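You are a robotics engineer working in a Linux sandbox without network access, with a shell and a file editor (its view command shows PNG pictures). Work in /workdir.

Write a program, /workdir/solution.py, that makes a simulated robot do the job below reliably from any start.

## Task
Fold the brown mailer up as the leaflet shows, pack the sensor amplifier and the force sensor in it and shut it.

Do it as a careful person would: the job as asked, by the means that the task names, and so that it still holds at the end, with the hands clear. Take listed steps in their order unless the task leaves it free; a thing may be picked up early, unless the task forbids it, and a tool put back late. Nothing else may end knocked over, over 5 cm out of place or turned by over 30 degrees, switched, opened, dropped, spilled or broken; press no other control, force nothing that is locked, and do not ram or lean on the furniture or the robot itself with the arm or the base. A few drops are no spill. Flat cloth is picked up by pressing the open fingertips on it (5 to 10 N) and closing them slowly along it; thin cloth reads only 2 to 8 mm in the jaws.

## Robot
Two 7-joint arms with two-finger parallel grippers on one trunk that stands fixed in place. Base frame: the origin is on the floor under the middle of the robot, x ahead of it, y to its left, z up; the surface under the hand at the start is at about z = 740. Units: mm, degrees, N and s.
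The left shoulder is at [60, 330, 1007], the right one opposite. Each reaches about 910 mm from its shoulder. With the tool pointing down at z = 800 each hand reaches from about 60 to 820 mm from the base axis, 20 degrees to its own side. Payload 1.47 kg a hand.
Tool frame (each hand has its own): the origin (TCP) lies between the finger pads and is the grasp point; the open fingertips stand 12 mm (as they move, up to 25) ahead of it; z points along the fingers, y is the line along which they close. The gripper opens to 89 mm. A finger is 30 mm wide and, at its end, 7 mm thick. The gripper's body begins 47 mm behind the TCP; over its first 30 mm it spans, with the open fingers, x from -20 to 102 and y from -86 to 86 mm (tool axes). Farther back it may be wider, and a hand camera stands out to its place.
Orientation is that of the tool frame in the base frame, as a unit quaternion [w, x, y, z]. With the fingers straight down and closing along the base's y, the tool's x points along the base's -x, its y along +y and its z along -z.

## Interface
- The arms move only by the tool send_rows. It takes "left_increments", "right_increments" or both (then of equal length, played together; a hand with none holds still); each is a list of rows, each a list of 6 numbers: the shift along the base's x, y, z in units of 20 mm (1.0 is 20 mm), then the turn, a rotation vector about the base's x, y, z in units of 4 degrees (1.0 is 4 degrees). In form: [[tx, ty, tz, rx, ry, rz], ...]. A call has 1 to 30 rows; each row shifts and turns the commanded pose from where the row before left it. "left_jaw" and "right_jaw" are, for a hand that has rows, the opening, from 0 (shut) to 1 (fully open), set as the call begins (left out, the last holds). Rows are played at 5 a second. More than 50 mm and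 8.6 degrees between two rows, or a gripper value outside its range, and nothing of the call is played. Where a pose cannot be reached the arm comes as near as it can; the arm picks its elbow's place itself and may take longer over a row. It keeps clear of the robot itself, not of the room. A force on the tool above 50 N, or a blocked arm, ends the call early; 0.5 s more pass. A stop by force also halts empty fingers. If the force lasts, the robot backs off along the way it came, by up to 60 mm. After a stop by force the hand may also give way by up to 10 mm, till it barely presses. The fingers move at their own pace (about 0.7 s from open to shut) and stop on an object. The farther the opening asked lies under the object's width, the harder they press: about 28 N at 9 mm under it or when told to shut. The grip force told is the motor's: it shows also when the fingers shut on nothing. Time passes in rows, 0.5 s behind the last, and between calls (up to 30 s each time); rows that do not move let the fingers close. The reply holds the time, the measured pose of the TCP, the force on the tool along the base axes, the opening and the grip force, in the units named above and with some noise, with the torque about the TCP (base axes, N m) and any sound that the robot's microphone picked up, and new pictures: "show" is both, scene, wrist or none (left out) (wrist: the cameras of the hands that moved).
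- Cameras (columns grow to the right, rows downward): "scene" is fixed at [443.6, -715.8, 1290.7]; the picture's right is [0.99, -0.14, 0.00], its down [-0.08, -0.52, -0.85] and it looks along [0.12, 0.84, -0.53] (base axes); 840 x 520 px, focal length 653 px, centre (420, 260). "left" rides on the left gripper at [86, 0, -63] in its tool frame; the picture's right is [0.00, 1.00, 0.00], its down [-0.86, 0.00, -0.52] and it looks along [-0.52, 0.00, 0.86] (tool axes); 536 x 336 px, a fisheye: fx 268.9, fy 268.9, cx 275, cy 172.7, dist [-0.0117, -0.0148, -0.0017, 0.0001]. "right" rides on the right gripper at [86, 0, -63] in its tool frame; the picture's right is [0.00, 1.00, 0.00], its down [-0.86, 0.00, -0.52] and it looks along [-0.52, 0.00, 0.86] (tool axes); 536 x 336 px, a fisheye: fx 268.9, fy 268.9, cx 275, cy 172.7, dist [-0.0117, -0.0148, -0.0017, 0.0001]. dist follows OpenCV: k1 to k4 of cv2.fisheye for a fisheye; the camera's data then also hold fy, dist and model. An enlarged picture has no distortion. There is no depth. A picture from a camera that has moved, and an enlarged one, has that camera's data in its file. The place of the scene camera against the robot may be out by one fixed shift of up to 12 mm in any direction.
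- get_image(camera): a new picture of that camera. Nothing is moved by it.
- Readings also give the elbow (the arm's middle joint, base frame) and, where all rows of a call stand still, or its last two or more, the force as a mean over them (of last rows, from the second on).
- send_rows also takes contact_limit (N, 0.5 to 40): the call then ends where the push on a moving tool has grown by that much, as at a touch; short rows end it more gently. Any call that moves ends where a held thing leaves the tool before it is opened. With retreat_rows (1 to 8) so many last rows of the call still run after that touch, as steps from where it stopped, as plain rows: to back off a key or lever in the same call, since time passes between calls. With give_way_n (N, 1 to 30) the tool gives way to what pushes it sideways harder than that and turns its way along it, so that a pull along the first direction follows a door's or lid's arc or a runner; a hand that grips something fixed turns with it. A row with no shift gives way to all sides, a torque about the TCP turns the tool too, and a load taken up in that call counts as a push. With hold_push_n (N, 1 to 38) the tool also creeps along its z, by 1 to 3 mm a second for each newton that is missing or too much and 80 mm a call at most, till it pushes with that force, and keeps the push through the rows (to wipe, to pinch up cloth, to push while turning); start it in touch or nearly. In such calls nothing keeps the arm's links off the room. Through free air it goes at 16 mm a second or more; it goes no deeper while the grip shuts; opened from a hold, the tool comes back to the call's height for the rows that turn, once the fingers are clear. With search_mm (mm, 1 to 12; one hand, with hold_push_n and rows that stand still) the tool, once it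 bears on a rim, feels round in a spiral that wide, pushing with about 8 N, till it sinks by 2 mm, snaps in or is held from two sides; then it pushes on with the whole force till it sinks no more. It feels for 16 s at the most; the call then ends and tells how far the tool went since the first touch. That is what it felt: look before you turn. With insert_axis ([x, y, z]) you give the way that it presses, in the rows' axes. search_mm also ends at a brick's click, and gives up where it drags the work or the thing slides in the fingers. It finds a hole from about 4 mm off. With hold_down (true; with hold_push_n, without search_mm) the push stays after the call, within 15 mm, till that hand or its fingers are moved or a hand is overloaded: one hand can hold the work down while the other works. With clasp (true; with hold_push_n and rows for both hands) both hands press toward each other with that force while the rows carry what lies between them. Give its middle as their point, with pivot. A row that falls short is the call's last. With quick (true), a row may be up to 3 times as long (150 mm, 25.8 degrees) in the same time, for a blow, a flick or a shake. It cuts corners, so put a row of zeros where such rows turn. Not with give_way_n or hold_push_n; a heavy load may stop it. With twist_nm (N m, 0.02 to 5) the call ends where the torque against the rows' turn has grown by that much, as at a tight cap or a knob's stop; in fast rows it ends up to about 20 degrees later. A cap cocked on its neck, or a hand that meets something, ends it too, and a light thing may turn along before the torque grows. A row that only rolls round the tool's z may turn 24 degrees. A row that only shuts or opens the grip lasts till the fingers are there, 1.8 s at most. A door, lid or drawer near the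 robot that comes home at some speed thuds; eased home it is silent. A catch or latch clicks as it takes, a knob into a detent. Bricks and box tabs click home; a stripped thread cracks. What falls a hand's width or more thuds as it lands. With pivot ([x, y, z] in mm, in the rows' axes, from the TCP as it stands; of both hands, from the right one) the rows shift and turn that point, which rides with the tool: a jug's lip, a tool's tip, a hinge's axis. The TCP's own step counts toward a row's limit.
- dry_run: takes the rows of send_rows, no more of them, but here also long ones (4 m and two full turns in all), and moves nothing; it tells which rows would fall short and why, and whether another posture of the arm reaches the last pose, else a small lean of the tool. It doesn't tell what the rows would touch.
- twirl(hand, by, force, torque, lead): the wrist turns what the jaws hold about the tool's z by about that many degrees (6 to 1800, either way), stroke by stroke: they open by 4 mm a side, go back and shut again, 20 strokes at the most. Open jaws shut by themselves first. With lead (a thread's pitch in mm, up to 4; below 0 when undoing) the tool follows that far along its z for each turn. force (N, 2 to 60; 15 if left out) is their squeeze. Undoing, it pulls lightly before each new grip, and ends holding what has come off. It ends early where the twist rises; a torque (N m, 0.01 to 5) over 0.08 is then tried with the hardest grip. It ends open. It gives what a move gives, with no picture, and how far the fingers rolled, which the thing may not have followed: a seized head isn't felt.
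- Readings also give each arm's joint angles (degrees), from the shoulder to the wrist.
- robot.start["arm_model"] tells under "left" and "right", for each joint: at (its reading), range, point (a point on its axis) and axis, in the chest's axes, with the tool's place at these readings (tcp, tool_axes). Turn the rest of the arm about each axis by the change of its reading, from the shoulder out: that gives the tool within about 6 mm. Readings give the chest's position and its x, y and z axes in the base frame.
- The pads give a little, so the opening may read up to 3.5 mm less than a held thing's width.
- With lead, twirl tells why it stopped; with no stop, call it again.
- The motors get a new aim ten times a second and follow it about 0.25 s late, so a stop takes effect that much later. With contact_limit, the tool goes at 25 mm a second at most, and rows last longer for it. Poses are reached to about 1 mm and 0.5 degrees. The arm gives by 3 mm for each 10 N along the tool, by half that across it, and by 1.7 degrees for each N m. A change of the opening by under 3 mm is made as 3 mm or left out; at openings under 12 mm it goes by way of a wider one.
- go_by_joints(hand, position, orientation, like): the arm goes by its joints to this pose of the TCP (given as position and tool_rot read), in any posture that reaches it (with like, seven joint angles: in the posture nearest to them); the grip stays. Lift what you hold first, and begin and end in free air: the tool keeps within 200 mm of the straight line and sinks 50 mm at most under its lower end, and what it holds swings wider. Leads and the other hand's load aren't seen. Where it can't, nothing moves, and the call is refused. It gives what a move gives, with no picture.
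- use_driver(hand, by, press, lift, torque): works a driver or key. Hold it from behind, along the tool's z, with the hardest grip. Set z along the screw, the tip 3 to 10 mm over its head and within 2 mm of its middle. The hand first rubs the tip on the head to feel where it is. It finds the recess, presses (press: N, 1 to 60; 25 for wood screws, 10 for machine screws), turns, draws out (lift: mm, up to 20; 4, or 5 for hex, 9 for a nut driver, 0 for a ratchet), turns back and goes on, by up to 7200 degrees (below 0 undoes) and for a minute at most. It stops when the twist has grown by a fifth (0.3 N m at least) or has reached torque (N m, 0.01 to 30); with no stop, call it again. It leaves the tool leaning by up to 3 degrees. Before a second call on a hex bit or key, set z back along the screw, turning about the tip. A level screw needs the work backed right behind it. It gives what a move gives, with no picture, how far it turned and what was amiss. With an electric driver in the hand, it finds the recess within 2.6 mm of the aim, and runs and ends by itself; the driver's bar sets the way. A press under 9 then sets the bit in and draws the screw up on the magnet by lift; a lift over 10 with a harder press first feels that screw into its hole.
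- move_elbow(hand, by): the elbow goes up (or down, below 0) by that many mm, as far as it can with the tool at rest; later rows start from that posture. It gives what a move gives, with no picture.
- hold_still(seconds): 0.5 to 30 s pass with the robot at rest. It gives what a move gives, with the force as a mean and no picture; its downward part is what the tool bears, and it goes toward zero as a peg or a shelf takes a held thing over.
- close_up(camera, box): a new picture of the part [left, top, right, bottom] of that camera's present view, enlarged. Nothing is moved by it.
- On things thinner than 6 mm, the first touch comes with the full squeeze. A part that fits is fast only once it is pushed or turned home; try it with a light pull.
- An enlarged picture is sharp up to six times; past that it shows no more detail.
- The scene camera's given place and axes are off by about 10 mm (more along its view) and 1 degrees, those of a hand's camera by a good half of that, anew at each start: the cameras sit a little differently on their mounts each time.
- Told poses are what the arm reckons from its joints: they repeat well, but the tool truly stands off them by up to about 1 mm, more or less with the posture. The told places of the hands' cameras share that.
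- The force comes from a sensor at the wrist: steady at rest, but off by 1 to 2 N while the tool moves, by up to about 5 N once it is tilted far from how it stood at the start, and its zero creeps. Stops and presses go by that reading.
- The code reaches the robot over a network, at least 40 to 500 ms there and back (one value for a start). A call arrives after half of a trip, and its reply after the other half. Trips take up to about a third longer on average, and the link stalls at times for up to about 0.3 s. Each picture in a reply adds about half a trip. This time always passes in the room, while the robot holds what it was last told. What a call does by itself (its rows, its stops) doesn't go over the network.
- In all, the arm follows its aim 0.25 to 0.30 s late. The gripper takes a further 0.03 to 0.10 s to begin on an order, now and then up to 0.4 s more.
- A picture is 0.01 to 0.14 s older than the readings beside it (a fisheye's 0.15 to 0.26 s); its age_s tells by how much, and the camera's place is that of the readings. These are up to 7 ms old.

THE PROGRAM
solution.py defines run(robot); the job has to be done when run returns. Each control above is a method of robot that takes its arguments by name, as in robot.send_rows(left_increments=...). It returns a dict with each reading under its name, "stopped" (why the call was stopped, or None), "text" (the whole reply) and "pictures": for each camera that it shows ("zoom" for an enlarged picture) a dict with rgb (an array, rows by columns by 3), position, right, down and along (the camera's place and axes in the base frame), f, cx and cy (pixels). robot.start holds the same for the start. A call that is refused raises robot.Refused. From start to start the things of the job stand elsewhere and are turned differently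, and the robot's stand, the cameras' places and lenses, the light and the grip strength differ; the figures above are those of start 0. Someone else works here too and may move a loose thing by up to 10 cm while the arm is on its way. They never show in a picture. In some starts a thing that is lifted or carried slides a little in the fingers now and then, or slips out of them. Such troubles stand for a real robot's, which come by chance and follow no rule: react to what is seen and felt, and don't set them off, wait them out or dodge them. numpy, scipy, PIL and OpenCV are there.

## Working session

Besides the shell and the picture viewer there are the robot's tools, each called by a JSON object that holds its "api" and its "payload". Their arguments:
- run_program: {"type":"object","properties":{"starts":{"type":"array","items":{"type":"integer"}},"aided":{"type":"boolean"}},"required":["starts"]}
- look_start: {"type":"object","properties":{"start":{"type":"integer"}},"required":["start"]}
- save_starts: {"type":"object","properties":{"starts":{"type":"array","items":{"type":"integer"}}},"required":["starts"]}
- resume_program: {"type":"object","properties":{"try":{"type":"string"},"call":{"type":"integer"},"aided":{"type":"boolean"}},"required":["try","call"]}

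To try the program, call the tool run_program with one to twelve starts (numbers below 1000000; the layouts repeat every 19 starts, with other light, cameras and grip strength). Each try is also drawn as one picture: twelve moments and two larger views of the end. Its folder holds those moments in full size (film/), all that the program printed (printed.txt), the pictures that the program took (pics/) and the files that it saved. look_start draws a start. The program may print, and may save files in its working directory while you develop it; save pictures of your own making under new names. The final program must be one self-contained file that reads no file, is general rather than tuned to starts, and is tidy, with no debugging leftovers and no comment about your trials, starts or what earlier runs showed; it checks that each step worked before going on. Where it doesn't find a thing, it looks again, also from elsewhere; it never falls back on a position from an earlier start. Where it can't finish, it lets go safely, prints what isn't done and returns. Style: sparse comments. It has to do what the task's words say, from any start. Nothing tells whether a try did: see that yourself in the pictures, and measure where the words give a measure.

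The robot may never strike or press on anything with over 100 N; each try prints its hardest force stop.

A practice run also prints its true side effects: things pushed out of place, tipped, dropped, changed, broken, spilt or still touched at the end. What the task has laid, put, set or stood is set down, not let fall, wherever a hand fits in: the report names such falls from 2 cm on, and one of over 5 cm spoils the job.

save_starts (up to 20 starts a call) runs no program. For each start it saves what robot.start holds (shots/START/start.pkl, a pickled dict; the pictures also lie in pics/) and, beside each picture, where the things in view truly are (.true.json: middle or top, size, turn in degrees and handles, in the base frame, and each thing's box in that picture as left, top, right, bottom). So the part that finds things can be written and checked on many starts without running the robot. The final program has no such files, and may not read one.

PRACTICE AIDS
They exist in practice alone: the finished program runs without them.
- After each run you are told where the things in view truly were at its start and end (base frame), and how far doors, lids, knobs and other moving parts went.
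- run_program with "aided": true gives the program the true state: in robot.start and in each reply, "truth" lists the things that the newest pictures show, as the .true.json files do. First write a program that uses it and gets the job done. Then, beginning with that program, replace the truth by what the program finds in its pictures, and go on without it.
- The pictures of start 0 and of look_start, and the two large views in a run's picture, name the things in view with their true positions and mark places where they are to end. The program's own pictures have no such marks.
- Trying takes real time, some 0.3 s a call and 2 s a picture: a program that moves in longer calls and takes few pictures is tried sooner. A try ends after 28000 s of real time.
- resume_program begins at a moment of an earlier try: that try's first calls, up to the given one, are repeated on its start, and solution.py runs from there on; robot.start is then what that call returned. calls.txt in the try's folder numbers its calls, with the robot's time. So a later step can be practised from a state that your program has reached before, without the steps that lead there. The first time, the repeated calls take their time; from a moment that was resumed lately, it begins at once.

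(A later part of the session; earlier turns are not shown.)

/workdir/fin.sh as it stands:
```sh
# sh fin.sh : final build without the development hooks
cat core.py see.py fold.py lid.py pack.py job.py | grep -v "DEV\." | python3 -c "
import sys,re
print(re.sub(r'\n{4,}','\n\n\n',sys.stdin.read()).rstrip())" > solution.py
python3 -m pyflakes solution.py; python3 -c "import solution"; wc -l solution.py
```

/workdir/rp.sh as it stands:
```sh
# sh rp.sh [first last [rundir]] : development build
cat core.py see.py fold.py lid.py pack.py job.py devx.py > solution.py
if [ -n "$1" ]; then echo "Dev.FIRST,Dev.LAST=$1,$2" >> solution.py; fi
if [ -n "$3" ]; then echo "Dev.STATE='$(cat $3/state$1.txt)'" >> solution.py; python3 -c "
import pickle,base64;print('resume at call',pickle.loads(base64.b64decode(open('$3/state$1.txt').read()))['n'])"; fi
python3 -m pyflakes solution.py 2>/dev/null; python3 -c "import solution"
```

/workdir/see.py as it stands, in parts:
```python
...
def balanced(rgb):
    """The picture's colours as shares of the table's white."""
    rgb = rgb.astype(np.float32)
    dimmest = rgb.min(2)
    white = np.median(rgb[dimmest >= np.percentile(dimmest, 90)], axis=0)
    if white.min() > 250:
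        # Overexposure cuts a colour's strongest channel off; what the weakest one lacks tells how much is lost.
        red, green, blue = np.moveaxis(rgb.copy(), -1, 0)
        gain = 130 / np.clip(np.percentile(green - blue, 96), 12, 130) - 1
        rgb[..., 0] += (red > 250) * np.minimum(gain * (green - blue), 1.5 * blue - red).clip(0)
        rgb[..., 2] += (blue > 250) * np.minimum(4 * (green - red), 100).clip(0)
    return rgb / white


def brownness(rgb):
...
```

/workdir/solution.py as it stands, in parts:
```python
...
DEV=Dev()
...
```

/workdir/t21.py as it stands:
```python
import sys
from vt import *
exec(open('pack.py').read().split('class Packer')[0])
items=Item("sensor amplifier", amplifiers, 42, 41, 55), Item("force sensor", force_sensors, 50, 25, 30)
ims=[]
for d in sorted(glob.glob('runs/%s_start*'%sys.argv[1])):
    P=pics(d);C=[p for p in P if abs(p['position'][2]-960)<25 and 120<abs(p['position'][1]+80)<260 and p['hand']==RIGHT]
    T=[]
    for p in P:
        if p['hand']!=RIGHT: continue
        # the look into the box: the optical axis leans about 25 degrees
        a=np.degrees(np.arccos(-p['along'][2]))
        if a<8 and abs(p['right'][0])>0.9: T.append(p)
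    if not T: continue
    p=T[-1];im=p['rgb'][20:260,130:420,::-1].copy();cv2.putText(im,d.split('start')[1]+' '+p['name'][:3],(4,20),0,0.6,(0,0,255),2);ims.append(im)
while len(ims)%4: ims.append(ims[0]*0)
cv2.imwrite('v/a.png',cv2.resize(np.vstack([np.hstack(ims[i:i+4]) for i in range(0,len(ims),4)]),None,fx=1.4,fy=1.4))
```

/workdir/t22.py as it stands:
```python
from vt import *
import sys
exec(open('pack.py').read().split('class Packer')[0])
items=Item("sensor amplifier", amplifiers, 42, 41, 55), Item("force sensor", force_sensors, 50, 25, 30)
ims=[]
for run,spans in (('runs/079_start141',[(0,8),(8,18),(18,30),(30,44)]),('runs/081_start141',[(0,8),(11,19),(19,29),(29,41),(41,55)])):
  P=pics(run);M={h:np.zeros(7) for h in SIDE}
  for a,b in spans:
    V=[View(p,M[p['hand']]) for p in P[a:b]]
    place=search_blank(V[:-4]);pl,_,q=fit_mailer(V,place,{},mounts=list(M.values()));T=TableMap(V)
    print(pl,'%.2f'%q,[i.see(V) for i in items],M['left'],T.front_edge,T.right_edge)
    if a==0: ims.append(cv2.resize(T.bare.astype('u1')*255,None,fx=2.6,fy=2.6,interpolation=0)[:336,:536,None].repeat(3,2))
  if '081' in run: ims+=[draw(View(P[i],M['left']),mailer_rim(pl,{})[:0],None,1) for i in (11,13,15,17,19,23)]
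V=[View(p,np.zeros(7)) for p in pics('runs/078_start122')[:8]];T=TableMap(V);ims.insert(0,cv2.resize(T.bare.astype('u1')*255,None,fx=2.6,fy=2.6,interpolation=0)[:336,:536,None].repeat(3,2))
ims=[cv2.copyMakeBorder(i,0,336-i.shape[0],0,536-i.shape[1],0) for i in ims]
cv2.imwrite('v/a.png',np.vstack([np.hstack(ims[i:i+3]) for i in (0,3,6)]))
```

View /workdir/v/a.png

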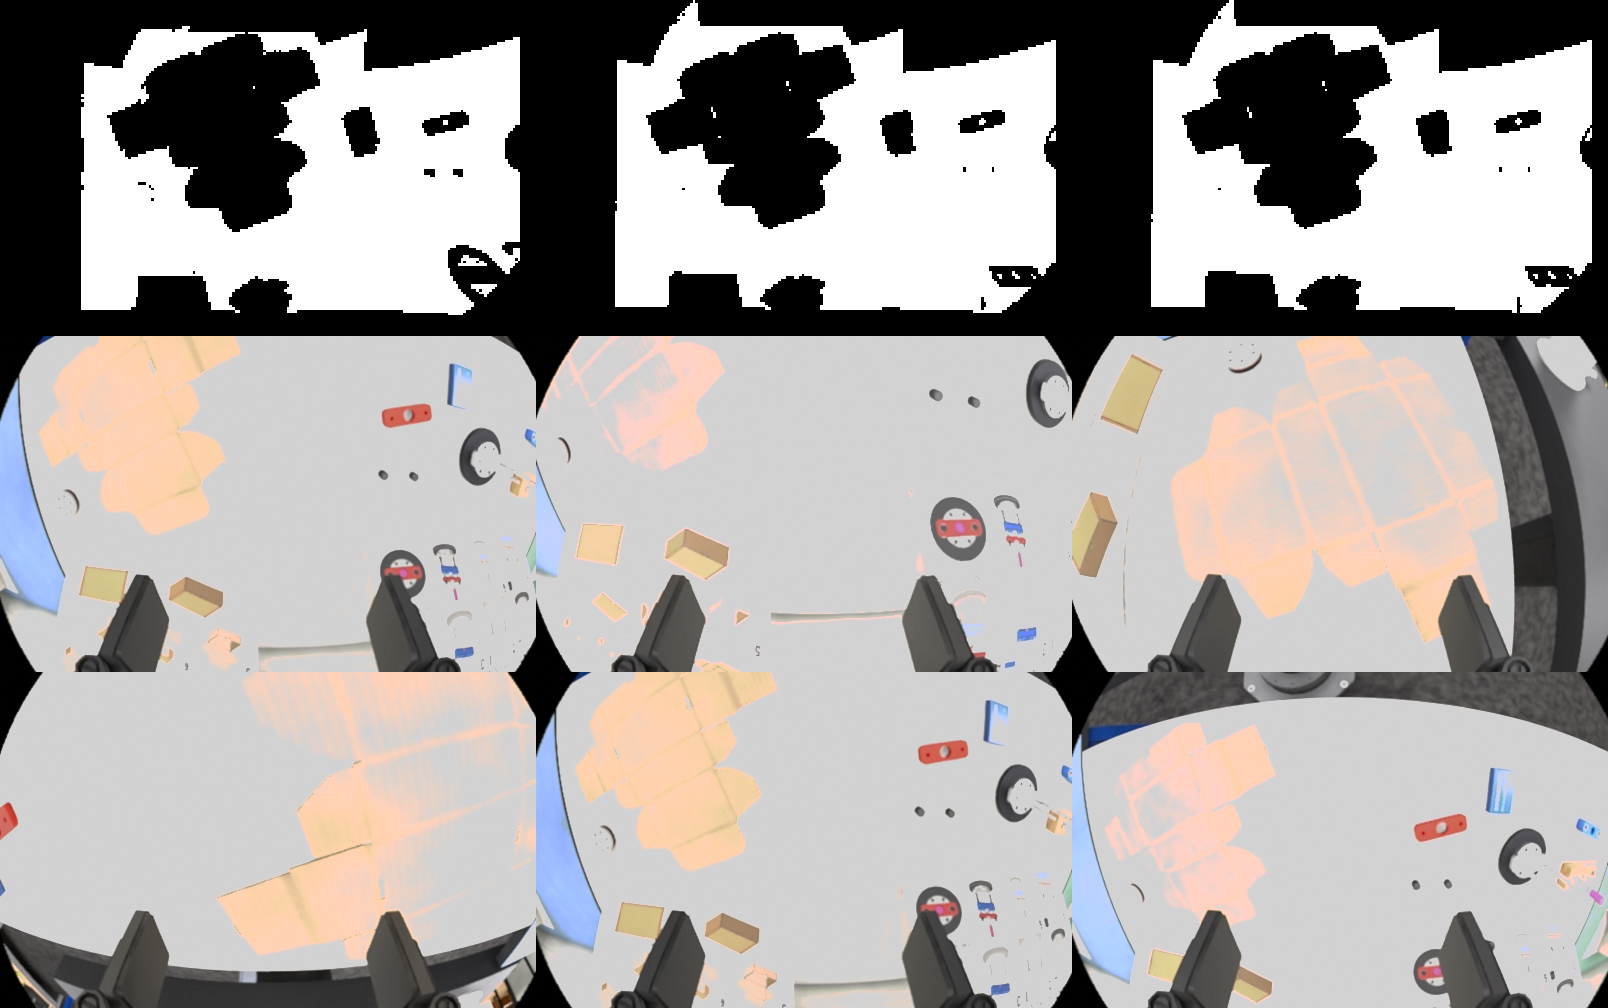

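```bash
cd /workdir && python3 - <<'E'
s=open('see.py').read()
a=s.index("    if white.min() > 250:");b=s.index("    return rgb / white")
s=s[:a]+'''    red, green, blue = np.moveaxis(rgb.copy(), -1, 0)
    burnt = (red > 250) & (blue > 175)
    if white.min() > 250 and (burnt & (green > 1.08 * blue)).mean() > 0.01:
        # Overexposure cuts a colour's strongest channel off; what the weakest one lacks tells how much is lost.
        rgb[..., 0] += burnt * np.minimum(4 * (green - blue), 1.5 * blue - red).clip(0)
        rgb[..., 2] += (blue > 250) * np.minimum(4 * (green - red), 100).clip(0)
'''+s[b:]
open('see.py','w').write(s)
E
python3 t22.py; sed -i 's/green > 1.08 \* blue/green > 1.16 * blue/' see.py; python3 t22.py; time python3 t17.py 064_start60,063_start36,064_start58 "[(0,0),(270,0),(310,0),(370,0)]"
```

```text
[ 438.07 -109.23   20.44] 0.79 [array([505.38, 167.31,  16.7 ]), array([ 615.5, -254. ,    0. ])] [ 0.23  0.64  0.45  1.75 -1.56  5.26 -0.3 ] 300.0 -365.0
[ 437.65 -110.05   20.59] 0.97 [array([505.78, 166.68,  18.43]), array([ 615.5, -254. ,    0. ])] [ 0.2   0.52  0.28  3.58 -1.95  7.68 -0.92] 285.0 -365.0
[ 437.51 -110.19   20.73] 0.57 [array([504.89, 166.94,  16.7 ]), array([ 615.5, -254. ,    0. ])] [ 0.2   0.42  0.15  4.24 -2.03  4.65 -0.45] 285.0 -365.0
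[ 438.05 -109.91   20.62] 0.94 [array([504.28, 166.68,  18.43]), array([ 615.5, -254. ,    0. ])] [-0.03  0.57  0.23  2.86 -3.01  6.08 -0.73] 280.0 -365.0
[ 438.04 -109.23   20.47] 0.77 [array([505.24, 167.27,  16.7 ]), array([ 615.5, -254. ,    0. ])] [ 0.27  0.64  0.41  1.89 -1.41  5.14 -0.27] 300.0 -365.0
[ 437.64 -109.59   20.56] 0.56 [array([415.25, 426.25,   0.  ]), array([ 615.5, -254. ,    0. ])] [ 0.27  0.42  0.44  3.51 -1.48  3.42 -0.  ] 300.0 -365.0
[ 438.08 -109.67   20.53] 0.93 [array([417.5 , 426.25, 180.  ]), array([ 615.5, -254. ,    0. ])] [ 0.21  0.59  0.35  2.42 -1.84  5.82 -0.38] 285.0 -365.0
[ 437.48 -110.21   20.66] 0.64 [None, array([ 615.5, -254. ,    0. ])] [ 0.22  0.38  0.16  4.35 -1.96  5.28 -0.58] 285.0 -365.0
[ 437.82 -109.87   20.69] 0.58 [array([418.25, 427.  ,   0.  ]), array([ 615.5, -254. ,    0. ])] [ 0.02  0.51  0.22  2.94 -3.04  4.41 -0.31] 285.0 -365.0
[ 438.07 -109.23   20.44] 0.79 [array([505.38, 167.31,  16.7 ]), array([ 615.5, -254. ,    0. ])] [ 0.23  0.64  0.45  1.75 -1.56  5.26 -0.3 ] 300.0 -365.0
[ 437.75 -109.95   20.55] 0.97 [array([506.08, 165.78,  18.43]), array([ 615.5, -254. ,    0. ])] [ 0.13  0.54  0.36  3.27 -2.27  7.3  -0.76] 285.0 -365.0
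[ 437.61 -109.97   20.66] 0.56 [array([503.6 , 167.2 ,  18.43]), array([ 615.5, -254. ,    0. ])] [ 0.2   0.42  0.26  3.76 -2.05  3.95 -0.26] 285.0 -365.0
[ 438.09 -109.77   20.59] 0.93 [array([505.97, 166.59,  16.7 ]), array([ 615.5, -254. ,    0. ])] [-0.09  0.54  0.25  2.69 -3.19  6.24 -0.74] 270.0 -365.0
[ 438.04 -109.23   20.47] 0.77 [array([505.24, 167.27,  16.7 ]), array([ 615.5, -254. ,    0. ])] [ 0.27  0.64  0.41  1.89 -1.41  5.14 -0.27] 300.0 -365.0
[ 437.64 -109.59   20.56] 0.56 [array([415.25, 426.25,   0.  ]), array([ 615.5, -254. ,    0. ])] [ 0.27  0.42  0.44  3.51 -1.48  3.42 -0.  ] 300.0 -365.0
[ 438.14 -109.5    20.48] 0.93 [array([418.25, 426.25,   0.  ]), array([ 615.5, -254. ,    0. ])] [ 0.17  0.59  0.42  2.07 -1.97  5.62 -0.27] 285.0 -365.0
[ 437.49 -110.09   20.64] 0.65 [None, array([ 615.5, -254. ,    0. ])] [ 0.33  0.42  0.19  3.99 -1.4   4.9  -0.48] 290.0 -365.0
[ 437.88 -109.57   20.62] 0.59 [None, array([ 615.5, -254. ,    0. ])] [ 0.09  0.51  0.33  2.42 -2.56  3.86 -0.13] 285.0 -365.0
064_start60   0 new flat [ 1.1 -0.3 -0.2] q1.01 [[724, 138], [725, -204]] | max [1.7 1.7 0.9] mean [0.8 0.7 0.3] qmin 0.85 qmed 1.01 ['+-', '++'] []
064_start60 270 new flat [ 1.  -0.4 -0.2] q1.01 [[723, 138], [725, -204]] | max [1.7 1.5 0.9] mean [0.7 0.7 0.3] qmin 0.85 qmed 1.00 ['+-', '++'] []
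064_start60 310 new flat [ 1.1 -0.4 -0.3] q0.77 [[723, 137], [722, -203]] | max [1.9 2.1 0.9] mean [0.6 1.1 0.4] qmin 0.83 qmed 0.99 ['+-', '++'] []
064_start60 370 new flat [ 1.6 -0.  -0.3] q0.89 [[724, 137], [725, -203]] | max [2.2 3.4 1.1] mean [0.9 0.7 0.4] qmin 0.82 qmed 0.93 ['+-', '++'] []
063_start36   0 new flat [-0.3 -0.4  0. ] q1.05 [[472, 338], [684, -170]] | max [2.  1.7 0.9] mean [0.5 0.9 0.2] qmin 0.78 qmed 1.03 ['+-', '++'] ['257 right top 19/42', '257 right inner 82/67', '281 right top 85/42', '281 right inner 87/68']
063_start36 270 new flat [-0.1 -0.9  0.1] q1.06 [[472, 338], [684, -170]] | max [1.5 2.4 0.9] mean [0.4 1.1 0.2] qmin 0.74 qmed 1.02 ['+-', '++'] ['257 right top 85/42', '257 right inner 87/67', '281 right top 86/42', '281 right inner 88/68']
063_start36 310 new flat [-0.1 -0.4  0. ] q0.88 [[472, 337], [684, -170]] | max [2.1 2.5 0.8] mean [0.5 1.3 0.2] qmin 0.76 qmed 1.02 ['+-', '++'] ['257 right top 85/42', '257 right inner 87/67', '281 right top 83/42', '281 right inner 86/68']
063_start36 370 new flat [-0.6  0.3 -0.2] q0.91 [[473, 340], [684, -170]] | max [2.6 1.9 0.7] mean [0.9 0.5 0.2] qmin 0.58 qmed 0.97 ['+-', '++'] ['257 right top 87/42', '257 right inner 90/67', '281 right top 3/42', '281 right inner 90/68', '454 right wing 104/88', '470 lid 81/91']
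064_start58   0 new flat [ 0.6 -0.2 -0.1] q1.00 [[665, 162], [674, -336]] | max [1.5 1.5 1. ] mean [0.7 0.5 0.3] qmin 0.83 qmed 1.00 ['+-', '++'] []
064_start58 270 new flat [ 0.6 -0.2 -0.1] q1.00 [[665, 163], [674, -336]] | max [1.4 1.5 1. ] mean [0.7 0.6 0.3] qmin 0.82 qmed 0.98 ['+-', '++'] []
064_start58 310 new flat [ 0.7 -0.3 -0.1] q0.90 [[664, 162], [674, -335]] | max [1.9 4.1 0.8] mean [1.  1.4 0.3] qmin 0.81 qmed 0.97 ['+-', '++'] []
064_start58 370 new flat [ 0.8 -0.2 -0.1] q0.95 [[666, 162], [676, -335]] | max [1.9 1.9 0.9] mean [0.4 0.5 0.3] qmin 0.73 qmed 0.92 ['+-', '++'] []
real	1m10.754s
user	2m12.330s
sys	0m3.392s
```

```bash
cd /workdir && sh rp.sh
```

```text
(no output)
```

{"api": "run_program", "payload": {"starts": [141], "aided": true}}

```text
start 141: the program ran to its end; ended at 800 s after 424 calls; force stops 0; side effects: none; picture: runs/082_start141/film.png
truly, at the start (base frame, mm): brown mailer middle [438.0, -110.0, 741.0], turned -69.0 degrees; sensor amplifier middle [503.0, 167.0, 748.0], turned -162.0 degrees; brown mailer inside top [441.0, -108.0, 742.0], turned -69.0 degrees; force sensor middle [617.0, -254.0, 749.0], turned -75.0 degrees; brown mailer left inner wall middle [376.0, 51.0, 741.0], turned to -0.0 degrees (shut 90.0, open 0.0); brown mailer left wall top middle [387.0, 22.0, 741.0], turned to -0.0 degrees (shut 90.0, open 0.0); brown mailer right front ear middle [404.0, -228.0, 741.0], turned to -0.0 degrees (shut 90.0, open 0.0); brown mailer left outer wall middle [398.0, -7.0, 741.0], turned to -0.0 degrees (shut 90.0, open 0.0); brown mailer right outer wall middle [477.0, -213.0, 741.0], turned to -0.0 degrees (shut 90.0, open 0.0); brown mailer right wall top middle [488.0,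 -242.0, 741.0], turned to -0.0 degrees (shut 90.0, open 0.0); brown mailer right inner wall middle [499.0, -270.0, 741.0], turned to -0.0 degrees (shut 90.0, open 0.0); brown mailer left back ear middle [471.0, 8.0, 741.0], turned to 0.0 degrees (shut 90.0, open 0.0); brown mailer left front ear middle [334.0, -44.0, 741.0], turned to -0.0 degrees (shut 90.0, open 0.0); brown mailer front wall middle [368.0, -136.0, 741.0], turned to 0.0 degrees (shut 90.0, open 0.0); brown mailer right back ear middle [541.0, -175.0, 741.0], turned to 0.0 degrees (shut 90.0, open 0.0); brown mailer left lid wing middle [544.0, 31.0, 741.0], turned to 0.0 degrees (shut 90.0, open 0.0)
truly, at the end (base frame, mm): brown mailer inside top [468.0, -77.0, 742.0], turned -92.0 degrees; brown mailer right wall top middle [461.0, -155.0, 799.0], turned to 88.4 degrees (shut 90.0, open 0.0); brown mailer right lid wing middle [462.0, -150.0, 775.0], turned to 89.0 degrees (shut 90.0, open 0.0); brown mailer right outer wall middle [461.0, -158.0, 770.0], turned to 89.5 degrees (shut 90.0, open 0.0); brown mailer right inner wall middle [461.0, -153.0, 771.0], turned to 90.9 degrees (shut 90.0, open 0.0); brown mailer lid middle [464.0, -77.0, 797.0], turned to 91.4 degrees (shut 90.0, open 0.0); end cap middle [573.0, 300.0, 747.0], turned -90.0 degrees; brown mailer front wall middle [418.0, -75.0, 769.0], turned to 89.1 degrees (shut 90.0, open 0.0); brown mailer tuck flap middle [420.0, -75.0, 769.0], turned to 88.2 degrees (shut 90.0, open 0.0); brown mailer back wall middle [510.0, -79.0, 770.0], turned to 91.3 degrees (shut 90.0, open 0.0); brown mailer left wall top middle [468.0, 2.0, 799.0], turned to 94.1 degrees (shut 90.0, open 0.0); brown mailer left lid wing middle [468.0,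 -4.0, 775.0], turned to 89.0 degrees (shut 90.0, open 0.0); brown mailer left outer wall middle [468.0, 4.0, 770.0], turned to 89.6 degrees (shut 90.0, open 0.0); brown mailer left front ear middle [441.0, 3.0, 768.0], turned to 89.4 degrees (shut 90.0, open 0.0); brown mailer left inner wall middle [468.0, -1.0, 770.0], turned to 85.1 degrees (shut 90.0, open 0.0); holder leaflet middle [787.0, 500.0, 873.0], turned -90.0 degrees
truly, parts that move: brown mailer left inner wall turns from 90 (shut) to 0 (open) degrees: -0 at the start, -0 to 105.2 on the way, 85.1 at the end; brown mailer left wall top turns from 90 (shut) to 0 (open) degrees: -0 at the start, -0 to 103.5 on the way, 94.1 at the end; brown mailer right front ear turns from 90 (shut) to 0 (open) degrees: -0 at the start, -4.6 to 142 on the way, 89.4 at the end; brown mailer left outer wall turns from 90 (shut) to 0 (open) degrees: -0 at the start, -3 to 90.5 on the way, 89.6 at the end; brown mailer right outer wall turns from 90 (shut) to 0 (open) degrees: -0 at the start, -3.2 to 90.5 on the way, 89.5 at the end; brown mailer right wall top turns from 90 (shut) to 0 (open) degrees: -0 at the start, -0 to 90 on the way, 88.4 at the end; brown mailer right inner wall turns from 90 (shut) to 0 (open) degrees: -0 at the start, -0 to 105.9 on the way, 90.9 at the end; brown mailer left back ear turns from 90 (shut) to 0 (open) degrees: 0 at the start, -1.3 to 143 on the way, 89.4 at the end
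The mailer is folded, packed and shut.
```

```bash
cd /workdir && sh fin.sh 2>&1 | tail -2; grep -c "DEV" solution.py; diff solution.py old/v079/solution.py; mkdir -p old/v083 && cp core.py see.py fold.py lid.py pack.py job.py solution.py old/v083/ && md5sum solution.py; python3 t21.py 082
```

```text
python3.13: No module named pyflakes
1423 solution.py
0
304,317d303
< def balanced(rgb):
<     """The picture's colours as shares of the table's white."""
<     rgb = rgb.astype(np.float32)
<     dimmest = rgb.min(2)
<     white = np.median(rgb[dimmest >= np.percentile(dimmest, 90)], axis=0)
<     red, green, blue = np.moveaxis(rgb.copy(), -1, 0)
<     burnt = (red > 250) & (blue > 175)
<     if white.min() > 250 and (burnt & (green > 1.16 * blue)).mean() > 0.01:
<         # Overexposure cuts a colour's strongest channel off; what the weakest one lacks tells how much is lost.
<         rgb[..., 0] += burnt * np.minimum(4 * (green - blue), 1.5 * blue - red).clip(0)
<         rgb[..., 2] += (blue > 250) * np.minimum(4 * (green - red), 100).clip(0)
<     return rgb / white
< 
< 
355c341,343
<         self.rgb = balanced(picture["rgb"])
---
>         rgb = picture["rgb"].astype(np.float32)
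>         dimmest = np.where(rgb.max(2) < 250, rgb.min(2), 0)
>         self.rgb = rgb / np.median(rgb[dimmest >= np.percentile(dimmest, 90)], axis=0)
459c447
<     Gives the place, the folds and the share of the outline that fits in the worst of the newest four pictures.
---
>     Gives the place, the folds and the share of the outline that fits in the worst picture.
492c480
<     return (*unpack(model), min((fits.sum() / match[4] for fits, match in zip(fitting[-4:], matches[-4:]) if match[4] >= 30), default=0))
---
>     return (*unpack(model), min((fits.sum() / match[4] for fits, match in zip(fitting, matches) if match[4] >= 30), default=0))
667bbbecd835a29f84006017855ec465  solution.py
```

{"api": "run_program", "payload": {"starts": [152,153,154,155,156,157,158,159,160,161,162,163]}}

```text
start 152: the program ran to its end; ended at 762 s after 430 calls; force stops 0; side effects: none; picture: runs/083_start152/film.png
truly, at the start (base frame, mm): brown mailer middle [522.0, -78.0, 741.0], turned -71.0 degrees; sensor amplifier middle [643.0, 229.0, 748.0], turned -108.0 degrees; brown mailer inside top [526.0, -76.0, 742.0], turned -71.0 degrees; force sensor middle [613.0, -271.0, 750.0], turned 84.0 degrees; brown mailer left inner wall middle [465.0, 85.0, 741.0], turned to -0.0 degrees (shut 90.0, open 0.0); brown mailer left wall top middle [476.0, 56.0, 741.0], turned to -0.0 degrees (shut 90.0, open 0.0); brown mailer left outer wall middle [486.0, 26.0, 741.0], turned to -0.0 degrees (shut 90.0, open 0.0); brown mailer left front ear middle [421.0, -9.0, 741.0], turned to -0.0 degrees (shut 90.0, open 0.0); brown mailer left back ear middle [559.0, 39.0, 741.0], turned to 0.0 degrees (shut 90.0, open 0.0); brown mailer left lid wing middle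 [632.0, 60.0, 741.0], turned to 0.0 degrees (shut 90.0, open 0.0); brown mailer front wall middle [452.0, -102.0, 741.0], turned to -0.0 degrees (shut 90.0, open 0.0); brown mailer back wall middle [593.0, -53.0, 741.0], turned to 0.0 degrees (shut 90.0, open 0.0); lobed disc middle [543.0, -744.0, 745.0], turned -70.0 degrees; red bridge middle [528.0, 330.0, 745.0], turned -75.0 degrees; drive cover middle [598.0, -629.0, 749.0], turned -115.0 degrees; end cap middle [623.0, 300.0, 747.0], turned -90.0 degrees
truly, at the end (base frame, mm): brown mailer inside top [472.0, -75.0, 742.0], turned -90.0 degrees; brown mailer right wall top middle [468.0, -153.0, 799.0], turned to 89.2 degrees (shut 90.0, open 0.0); brown mailer right lid wing middle [468.0, -147.0, 775.0], turned to 89.8 degrees (shut 90.0, open 0.0); brown mailer right outer wall middle [468.0, -156.0, 770.0], turned to 89.5 degrees (shut 90.0, open 0.0); brown mailer right inner wall middle [468.0, -151.0, 771.0], turned to 90.1 degrees (shut 90.0, open 0.0); red bridge middle [528.0, 330.0, 745.0], turned -75.0 degrees; brown mailer lid middle [468.0, -75.0, 797.0], turned to 91.4 degrees (shut 90.0, open 0.0); brown mailer front wall middle [422.0, -75.0, 769.0], turned to 89.2 degrees (shut 90.0, open 0.0); brown mailer tuck flap middle [424.0, -75.0, 769.0], turned to 88.1 degrees (shut 90.0, open 0.0); brown mailer back wall middle [513.0, -75.0, 770.0], turned to 91.2 degrees (shut 90.0, open 0.0); end cap middle [623.0, 300.0, 747.0], turned -90.0 degrees; end cap middle [623.0, 355.0, 747.0], turned -90.0 degrees; brown mailer left wall top middle [468.0, 4.0, 799.0], turned to 94.0 degrees (shut 90.0, open 0.0); brown mailer left lid wing middle [469.0, -2.0, 775.0], turned to 89.0 degrees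 (shut 90.0, open 0.0); brown mailer left outer wall middle [468.0, 6.0, 770.0], turned to 89.6 degrees (shut 90.0, open 0.0); brown mailer left inner wall middle [468.0, 1.0, 770.0], turned to 85.3 degrees (shut 90.0, open 0.0)
truly, parts that move: brown mailer left inner wall turns from 90 (shut) to 0 (open) degrees: -0 at the start, -0 to 105.7 on the way, 85.3 at the end; brown mailer left wall top turns from 90 (shut) to 0 (open) degrees: -0 at the start, -0 to 101.9 on the way, 94 at the end; brown mailer left outer wall turns from 90 (shut) to 0 (open) degrees: -0 at the start, -2.5 to 90.4 on the way, 89.6 at the end; brown mailer left front ear turns from 90 (shut) to 0 (open) degrees: -0 at the start, -4.7 to 144.5 on the way, 89.4 at the end; brown mailer left back ear turns from 90 (shut) to 0 (open) degrees: 0 at the start, -1.2 to 144.8 on the way, 89.4 at the end; brown mailer left lid wing turns from 90 (shut) to 0 (open) degrees: 0 at the start, -0.2 to 151 on the way, 89 at the end; brown mailer front wall turns from 90 (shut) to 0 (open) degrees: -0 at the start, -33.9 to 141.7 on the way, 89.2 at the end; brown mailer back wall turns from 90 (shut) to 0 (open) degrees: 0 at the start, 0 to 91.3 on the way, 91.2 at the end
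The mailer is folded, packed and shut.

start 153: the program ran to its end; ended at 856 s after 401 calls; force stops 0; side effects: none; picture: runs/083_start153/film.png
truly, at the start (base frame, mm): brown mailer middle [486.0, -100.0, 741.0], turned -88.0 degrees; sensor amplifier middle [630.0, 66.0, 748.0], turned -7.0 degrees; brown mailer inside top [490.0, -100.0, 742.0], turned -88.0 degrees; force sensor middle [676.0, -336.0, 749.0], turned 129.0 degrees; brown mailer left inner wall middle [481.0, 71.0, 741.0], turned to -0.0 degrees (shut 90.0, open 0.0); brown mailer left wall top middle [482.0, 41.0, 741.0], turned to -0.0 degrees (shut 90.0, open 0.0); brown mailer right front ear middle [416.0, -201.0, 741.0], turned to -0.0 degrees (shut 90.0, open 0.0); brown mailer left outer wall middle [483.0, 10.0, 741.0], turned to -0.0 degrees (shut 90.0, open 0.0); brown mailer left front ear middle [410.0, -4.0, 741.0], turned to -0.0 degrees (shut 90.0, open 0.0); brown mailer right outer wall middle [489.0, -210.0, 741.0], turned to -0.0 degrees (shut 90.0, open 0.0); brown mailer right wall top middle [490.0, -242.0, 741.0], turned to -0.0 degrees (shut 90.0, open 0.0); brown mailer right inner wall middle [491.0, -272.0, 741.0], turned to -0.0 degrees (shut 90.0, open 0.0); brown mailer left back ear middle [556.0, 0.0, 741.0], turned to 0.0 degrees (shut 90.0, open 0.0); brown mailer front wall middle [411.0, -103.0, 741.0], turned to 0.0 degrees (shut 90.0, open 0.0); red bridge middle [478.0, 280.0, 745.0], turned -75.0 degrees; end cap middle [573.0, 250.0, 747.0], turned -90.0 degrees
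truly, at the end (base frame, mm): brown mailer inside top [464.0, -113.0, 742.0], turned -89.0 degrees; brown mailer right wall top middle [462.0, -192.0, 799.0], turned to 87.3 degrees (shut 90.0, open 0.0); brown mailer right lid wing middle [463.0, -186.0, 775.0], turned to 89.0 degrees (shut 90.0, open 0.0); brown mailer right outer wall middle [462.0, -194.0, 770.0], turned to 89.5 degrees (shut 90.0, open 0.0); brown mailer right inner wall middle [462.0, -189.0, 771.0], turned to 92.0 degrees (shut 90.0, open 0.0); brown mailer lid middle [460.0, -113.0, 797.0], turned to 91.4 degrees (shut 90.0, open 0.0); red bridge middle [478.0, 280.0, 745.0], turned -75.0 degrees; brown mailer front wall middle [414.0, -114.0, 769.0], turned to 89.2 degrees (shut 90.0, open 0.0); brown mailer tuck flap middle [416.0, -114.0, 769.0], turned to 88.1 degrees (shut 90.0, open 0.0); brown mailer back wall middle [506.0, -112.0, 770.0], turned to 91.3 degrees (shut 90.0, open 0.0); brown mailer left wall top middle [458.0, -34.0, 799.0], turned to 94.6 degrees (shut 90.0, open 0.0); holder base middle [528.0, 450.0, 806.0], turned -90.0 degrees; brown mailer left lid wing middle [459.0, -40.0, 775.0], turned to 89.0 degrees (shut 90.0, open 0.0); brown mailer left inner wall middle [459.0, -37.0, 770.0], turned to 84.7 degrees (shut 90.0, open 0.0); brown mailer left front ear middle [432.0, -35.0, 768.0], turned to 89.4 degrees (shut 90.0, open 0.0); brown mailer left outer wall middle [458.0, -32.0, 770.0], turned to 89.6 degrees (shut 90.0, open 0.0)
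truly, parts that move: brown mailer left inner wall turns from 90 (shut) to 0 (open) degrees: -0 at the start, -0 to 105.3 on the way, 84.7 at the end; brown mailer left wall top turns from 90 (shut) to 0 (open) degrees: -0 at the start, -0 to 103.5 on the way, 94.6 at the end; brown mailer right front ear turns from 90 (shut) to 0 (open) degrees: -0 at the start, -5.3 to 143.9 on the way, 89.4 at the end; brown mailer left outer wall turns from 90 (shut) to 0 (open) degrees: -0 at the start, -3.2 to 90.4 on the way, 89.6 at the end; brown mailer left front ear turns from 90 (shut) to 0 (open) degrees: -0 at the start, -5.4 to 144.2 on the way, 89.4 at the end; brown mailer right outer wall turns from 90 (shut) to 0 (open) degrees: -0 at the start, -3.2 to 90.5 on the way, 89.5 at the end; brown mailer right wall top turns from 90 (shut) to 0 (open) degrees: -0 at the start, -0 to 89.6 on the way, 87.3 at the end; brown mailer right inner wall turns from 90 (shut) to 0 (open) degrees: -0 at the start, -0 to 107.9 on the way, 92 at the end
The mailer is folded, packed and shut.

start 154: the program ran to its end; ended at 826 s after 432 calls; force stops 0; side effects: none; picture: runs/083_start154/film.png
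truly, at the start (base frame, mm): brown mailer middle [588.0, -48.0, 741.0], turned -128.0 degrees; sensor amplifier middle [712.0, 263.0, 748.0], turned 139.0 degrees; brown mailer inside top [592.0, -51.0, 742.0], turned -128.0 degrees; force sensor middle [705.0, -188.0, 751.0], turned 71.0 degrees; brown mailer right inner wall middle [482.0, -183.0, 741.0], turned to -0.0 degrees (shut 90.0, open 0.0); brown mailer right wall top middle [501.0, -159.0, 741.0], turned to -0.0 degrees (shut 90.0, open 0.0); brown mailer right outer wall middle [520.0, -135.0, 741.0], turned to 0.0 degrees (shut 90.0, open 0.0); brown mailer right back ear middle [585.0, -171.0, 741.0], turned to 0.0 degrees (shut 90.0, open 0.0); brown mailer right lid wing middle [648.0, -214.0, 741.0], turned to 0.0 degrees (shut 90.0, open 0.0); brown mailer right front ear middle [470.0, -80.0, 741.0], turned to -0.0 degrees (shut 90.0, open 0.0); brown mailer back wall middle [647.0, -95.0, 741.0], turned to -0.0 degrees (shut 90.0, open 0.0); brown mailer left front ear middle [592.0, 74.0, 741.0], turned to -0.0 degrees (shut 90.0, open 0.0); brown mailer lid middle [705.0, -140.0, 741.0], turned to -0.0 degrees (shut 90.0, open 0.0); brown mailer front wall middle [530.0, -2.0, 741.0], turned to -0.0 degrees (shut 90.0, open 0.0); brown mailer tuck flap middle [761.0, -184.0, 741.0], turned to 0.0 degrees (shut 90.0, open 0.0); brown mailer left outer wall middle [657.0, 38.0, 741.0], turned to -0.0 degrees (shut 90.0, open 0.0)
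truly, at the end (base frame, mm): brown mailer inside top [508.0, -56.0, 742.0], turned -91.0 degrees; brown mailer right wall top middle [502.0, -135.0, 799.0], turned to 90.0 degrees (shut 90.0, open 0.0); brown mailer right lid wing middle [503.0, -129.0, 775.0], turned to 89.0 degrees (shut 90.0, open 0.0); brown mailer right outer wall middle [502.0, -137.0, 770.0], turned to 89.5 degrees (shut 90.0, open 0.0); brown mailer right inner wall middle [502.0, -132.0, 771.0], turned to 89.2 degrees (shut 90.0, open 0.0); brown mailer lid middle [504.0, -56.0, 797.0], turned to 91.5 degrees (shut 90.0, open 0.0); brown mailer front wall middle [458.0, -55.0, 769.0], turned to 89.2 degrees (shut 90.0, open 0.0); brown mailer tuck flap middle [460.0, -55.0, 769.0], turned to 88.1 degrees (shut 90.0, open 0.0); brown mailer left wall top middle [506.0, 23.0, 799.0], turned to 94.8 degrees (shut 90.0, open 0.0); brown mailer back wall middle [550.0, -57.0, 770.0], turned to 91.2 degrees (shut 90.0, open 0.0); brown mailer left outer wall middle [506.0, 25.0, 770.0], turned to 89.6 degrees (shut 90.0, open 0.0); brown mailer left lid wing middle [507.0, 17.0, 775.0], turned to 89.0 degrees (shut 90.0, open 0.0); drive cover middle [698.0, -529.0, 749.0], turned -115.0 degrees
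truly, parts that move: brown mailer right inner wall turns from 90 (shut) to 0 (open) degrees: -0 at the start, -0 to 106.2 on the way, 89.2 at the end; brown mailer right wall top turns from 90 (shut) to 0 (open) degrees: -0 at the start, -0 to 91.4 on the way, 90 at the end; brown mailer right outer wall turns from 90 (shut) to 0 (open) degrees: 0 at the start, -2.9 to 90.5 on the way, 89.5 at the end; brown mailer right back ear turns from 90 (shut) to 0 (open) degrees: 0 at the start, 0 to 145.4 on the way, 89.4 at the end; brown mailer right lid wing turns from 90 (shut) to 0 (open) degrees: 0 at the start, -0.5 to 152.3 on the way, 89 at the end; brown mailer right front ear turns from 90 (shut) to 0 (open) degrees: -0 at the start, -5.6 to 142.6 on the way, 89.4 at the end; brown mailer back wall turns from 90 (shut) to 0 (open) degrees: -0 at the start, -0 to 91.3 on the way, 91.2 at the end; brown mailer left front ear turns from 90 (shut) to 0 (open) degrees: -0 at the start, -5.6 to 142.7 on the way, 89.4 at the end
The mailer is folded, packed and shut.

start 155: the program ran to its end; ended at 785 s after 377 calls; force stops 0; side effects: none; picture: runs/083_start155/film.png
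truly, at the start (base frame, mm): brown mailer middle [510.0, 39.0, 741.0], turned -129.0 degrees; sensor amplifier middle [723.0, 140.0, 748.0], turned -111.0 degrees; brown mailer inside top [513.0, 37.0, 742.0], turned -129.0 degrees; force sensor middle [726.0, -203.0, 749.0], turned -150.0 degrees; lobed disc middle [543.0, -694.0, 745.0], turned -70.0 degrees; brass cam middle [532.0, -777.0, 751.0], turned -117.0 degrees; output flange middle [633.0, -700.0, 767.0], turned -90.0 degrees; drive cover middle [598.0, -579.0, 749.0], turned -115.0 degrees; cam bearing middle [603.0, -775.0, 745.0], turned -90.0 degrees; holder base middle [578.0, 550.0, 806.0], turned -90.0 degrees; drive housing middle [573.0, -900.0, 783.0], turned -90.0 degrees; red bridge middle [528.0, 380.0, 745.0], turned -75.0 degrees; steel roller middle [528.0, -1031.0, 760.0], turned -90.0 degrees
truly, at the end (base frame, mm): brown mailer inside top [466.0, -55.0, 742.0], turned -89.0 degrees; brown mailer right wall top middle [462.0, -134.0, 799.0], turned to 87.4 degrees (shut 90.0, open 0.0); brown mailer right lid wing middle [463.0, -128.0, 775.0], turned to 89.0 degrees (shut 90.0, open 0.0); brown mailer right outer wall middle [462.0, -136.0, 770.0], turned to 89.5 degrees (shut 90.0, open 0.0); brown mailer right inner wall middle [462.0, -131.0, 771.0], turned to 91.8 degrees (shut 90.0, open 0.0); red bridge middle [528.0, 380.0, 745.0], turned -75.0 degrees; brown mailer lid middle [461.0, -55.0, 797.0], turned to 91.5 degrees (shut 90.0, open 0.0); brown mailer front wall middle [415.0, -56.0, 769.0], turned to 89.2 degrees (shut 90.0, open 0.0); brown mailer tuck flap middle [417.0, -56.0, 769.0], turned to 88.1 degrees (shut 90.0, open 0.0); brown mailer left wall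 top middle [461.0, 23.0, 799.0], turned to 93.8 degrees (shut 90.0, open 0.0); end cap middle [623.0, 350.0, 747.0], turned -90.0 degrees; brown mailer back wall middle [507.0, -55.0, 770.0], turned to 91.2 degrees (shut 90.0, open 0.0); brown mailer left outer wall middle [461.0, 26.0, 770.0], turned to 89.5 degrees (shut 90.0, open 0.0); brown mailer left lid wing middle [461.0, 18.0, 775.0], turned to 89.0 degrees (shut 90.0, open 0.0); end cap middle [623.0, 405.0, 747.0], turned -90.0 degrees; holder base middle [578.0, 550.0, 806.0], turned -90.0 degrees
truly, parts that move: brown mailer left front ear turns from 90 (shut) to 0 (open) degrees: -0 at the start, -5 to 144.3 on the way, 89.4 at the end; brown mailer front wall turns from 90 (shut) to 0 (open) degrees: 0 at the start, -32.9 to 142 on the way, 89.2 at the end; brown mailer left wall top turns from 90 (shut) to 0 (open) degrees: -0 at the start, -0 to 101.8 on the way, 93.8 at the end; brown mailer left outer wall turns from 90 (shut) to 0 (open) degrees: -0 at the start, -2.7 to 90.4 on the way, 89.5 at the end; brown mailer left inner wall turns from 90 (shut) to 0 (open) degrees: -0 at the start, -0 to 108.1 on the way, 85.5 at the end; brown mailer right inner wall turns from 90 (shut) to 0 (open) degrees: -0 at the start, -0 to 104.4 on the way, 91.8 at the end; brown mailer right lid wing turns from 90 (shut) to 0 (open) degrees: 0 at the start, -0.4 to 151.3 on the way, 89 at the end; brown mailer right back ear turns from 90 (shut) to 0 (open) degrees: 0 at the start, 0 to 141.7 on the way, 89.4 at the end
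The mailer is folded, packed and shut.

start 156: the program ran to its end; ended at 856 s after 452 calls; force stops 0; side effects: none; picture: runs/083_start156/film.png
truly, at the start (base frame, mm): brown mailer middle [490.0, -86.0, 741.0], turned -130.0 degrees; sensor amplifier middle [556.0, 241.0, 748.0], turned 156.0 degrees; brown mailer inside top [493.0, -88.0, 742.0], turned -130.0 degrees; force sensor middle [544.0, -281.0, 751.0], turned 60.0 degrees; brown mailer left front ear middle [496.0, 37.0, 741.0], turned to -0.0 degrees (shut 90.0, open 0.0); brown mailer right lid wing middle [545.0, -253.0, 741.0], turned to -0.0 degrees (shut 90.0, open 0.0); brown mailer right back ear middle [483.0, -208.0, 741.0], turned to 0.0 degrees (shut 90.0, open 0.0); brown mailer right inner wall middle [380.0, -218.0, 741.0], turned to -0.0 degrees (shut 90.0, open 0.0); brown mailer right wall top middle [400.0, -195.0, 741.0], turned to -0.0 degrees (shut 90.0, open 0.0); brown mailer right outer wall middle [420.0, -170.0, 741.0], turned to -0.0 degrees (shut 90.0, open 0.0); brown mailer front wall middle [432.0, -38.0, 741.0], turned to 0.0 degrees (shut 90.0, open 0.0); brown mailer left wall top middle [580.0, 23.0, 741.0], turned to -0.0 degrees (shut 90.0, open 0.0); brown mailer left outer wall middle [560.0, -1.0, 741.0], turned to -0.0 degrees (shut 90.0, open 0.0); brown mailer left inner wall middle [599.0, 47.0, 741.0], turned to -0.0 degrees (shut 90.0, open 0.0); brown mailer lid middle [604.0, -181.0, 741.0], turned to -0.0 degrees (shut 90.0, open 0.0); brown mailer back wall middle [548.0, -134.0, 741.0], turned to 0.0 degrees (shut 90.0, open 0.0)
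truly, at the end (base frame, mm): brown mailer inside top [469.0, -59.0, 742.0], turned -89.0 degrees; brown mailer right wall top middle [466.0, -137.0, 799.0], turned to 89.3 degrees (shut 90.0, open 0.0); brown mailer right lid wing middle [466.0, -132.0, 775.0], turned to 89.0 degrees (shut 90.0, open 0.0); brown mailer right outer wall middle [466.0, -140.0, 770.0], turned to 89.5 degrees (shut 90.0, open 0.0); brown mailer right inner wall middle [466.0, -135.0, 771.0], turned to 90.0 degrees (shut 90.0, open 0.0); red bridge middle [528.0, 380.0, 745.0], turned -75.0 degrees; brown mailer lid middle [465.0, -59.0, 797.0], turned to 91.5 degrees (shut 90.0, open 0.0); brown mailer front wall middle [418.0, -59.0, 769.0], turned to 89.2 degrees (shut 90.0, open 0.0); brown mailer tuck flap middle [421.0, -59.0, 769.0], turned to 88.1 degrees (shut 90.0, open 0.0); brown mailer back wall middle [510.0, -58.0, 770.0], turned to 91.2 degrees (shut 90.0, open 0.0); end cap middle [623.0, 350.0, 747.0], turned -90.0 degrees; brown mailer left wall top middle [464.0, 20.0, 799.0], turned to 94.2 degrees (shut 90.0, open 0.0); brown mailer left outer wall middle [464.0, 22.0, 770.0], turned to 89.6 degrees (shut 90.0, open 0.0); end cap middle [623.0, 405.0, 747.0], turned -90.0 degrees; brown mailer left lid wing middle [465.0, 14.0, 775.0], turned to 89.0 degrees (shut 90.0, open 0.0); brown mailer left inner wall middle [464.0, 17.0, 770.0], turned to 85.1 degrees (shut 90.0, open 0.0)
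truly, parts that move: brown mailer left front ear turns from 90 (shut) to 0 (open) degrees: -0 at the start, -5.4 to 141.7 on the way, 89.4 at the end; brown mailer right lid wing turns from 90 (shut) to 0 (open) degrees: -0 at the start, -0.2 to 151.9 on the way, 89 at the end; brown mailer right back ear turns from 90 (shut) to 0 (open) degrees: 0 at the start, 0 to 146 on the way, 89.4 at the end; brown mailer right inner wall turns from 90 (shut) to 0 (open) degrees: -0 at the start, -0 to 105.9 on the way, 90 at the end; brown mailer right wall top turns from 90 (shut) to 0 (open) degrees: -0 at the start, -0 to 90.7 on the way, 89.3 at the end; brown mailer right outer wall turns from 90 (shut) to 0 (open) degrees: -0 at the start, -2.8 to 90.5 on the way, 89.5 at the end; brown mailer front wall turns from 90 (shut) to 0 (open) degrees: 0 at the start, -34.6 to 142.6 on the way, 89.2 at the end; brown mailer left wall top turns from 90 (shut) to 0 (open) degrees: -0 at the start, -0 to 103.5 on the way, 94.2 at the end
The mailer is folded, packed and shut.

start 157: the program ran to its end; ended at 687 s after 387 calls; force stops 0; side effects: none; picture: runs/083_start157/film.png
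truly, at the start (base frame, mm): brown mailer middle [491.0, 18.0, 741.0], turned -68.0 degrees; sensor amplifier middle [680.0, 228.0, 748.0], turned 6.0 degrees; brown mailer inside top [495.0, 19.0, 742.0], turned -68.0 degrees; force sensor middle [592.0, -187.0, 749.0], turned 70.0 degrees; brown mailer left back ear middle [521.0, 136.0, 741.0], turned to 0.0 degrees (shut 90.0, open 0.0); brown mailer left inner wall middle [425.0, 176.0, 741.0], turned to 0.0 degrees (shut 90.0, open 0.0); brown mailer left wall top middle [437.0, 148.0, 741.0], turned to 0.0 degrees (shut 90.0, open 0.0); brown mailer left lid wing middle [593.0, 161.0, 741.0], turned to 0.0 degrees (shut 90.0, open 0.0); brown mailer left outer wall middle [449.0, 119.0, 741.0], turned to -0.0 degrees (shut 90.0, open 0.0); brown mailer right front ear middle [461.0, -101.0, 741.0], turned to 0.0 degrees (shut 90.0, open 0.0); brown mailer right outer wall middle [533.0, -84.0, 741.0], turned to 0.0 degrees (shut 90.0, open 0.0); brown mailer right wall top middle [545.0, -113.0, 741.0], turned to -0.0 degrees (shut 90.0, open 0.0); brown mailer right inner wall middle [557.0, -141.0, 741.0], turned to -0.0 degrees (shut 90.0, open 0.0); brown mailer front wall middle [422.0, -11.0, 741.0], turned to -0.0 degrees (shut 90.0, open 0.0); brown mailer back wall middle [561.0, 46.0, 741.0], turned to -0.0 degrees (shut 90.0, open 0.0); brown mailer left front ear middle [386.0, 80.0, 741.0], turned to -0.0 degrees (shut 90.0, open 0.0)
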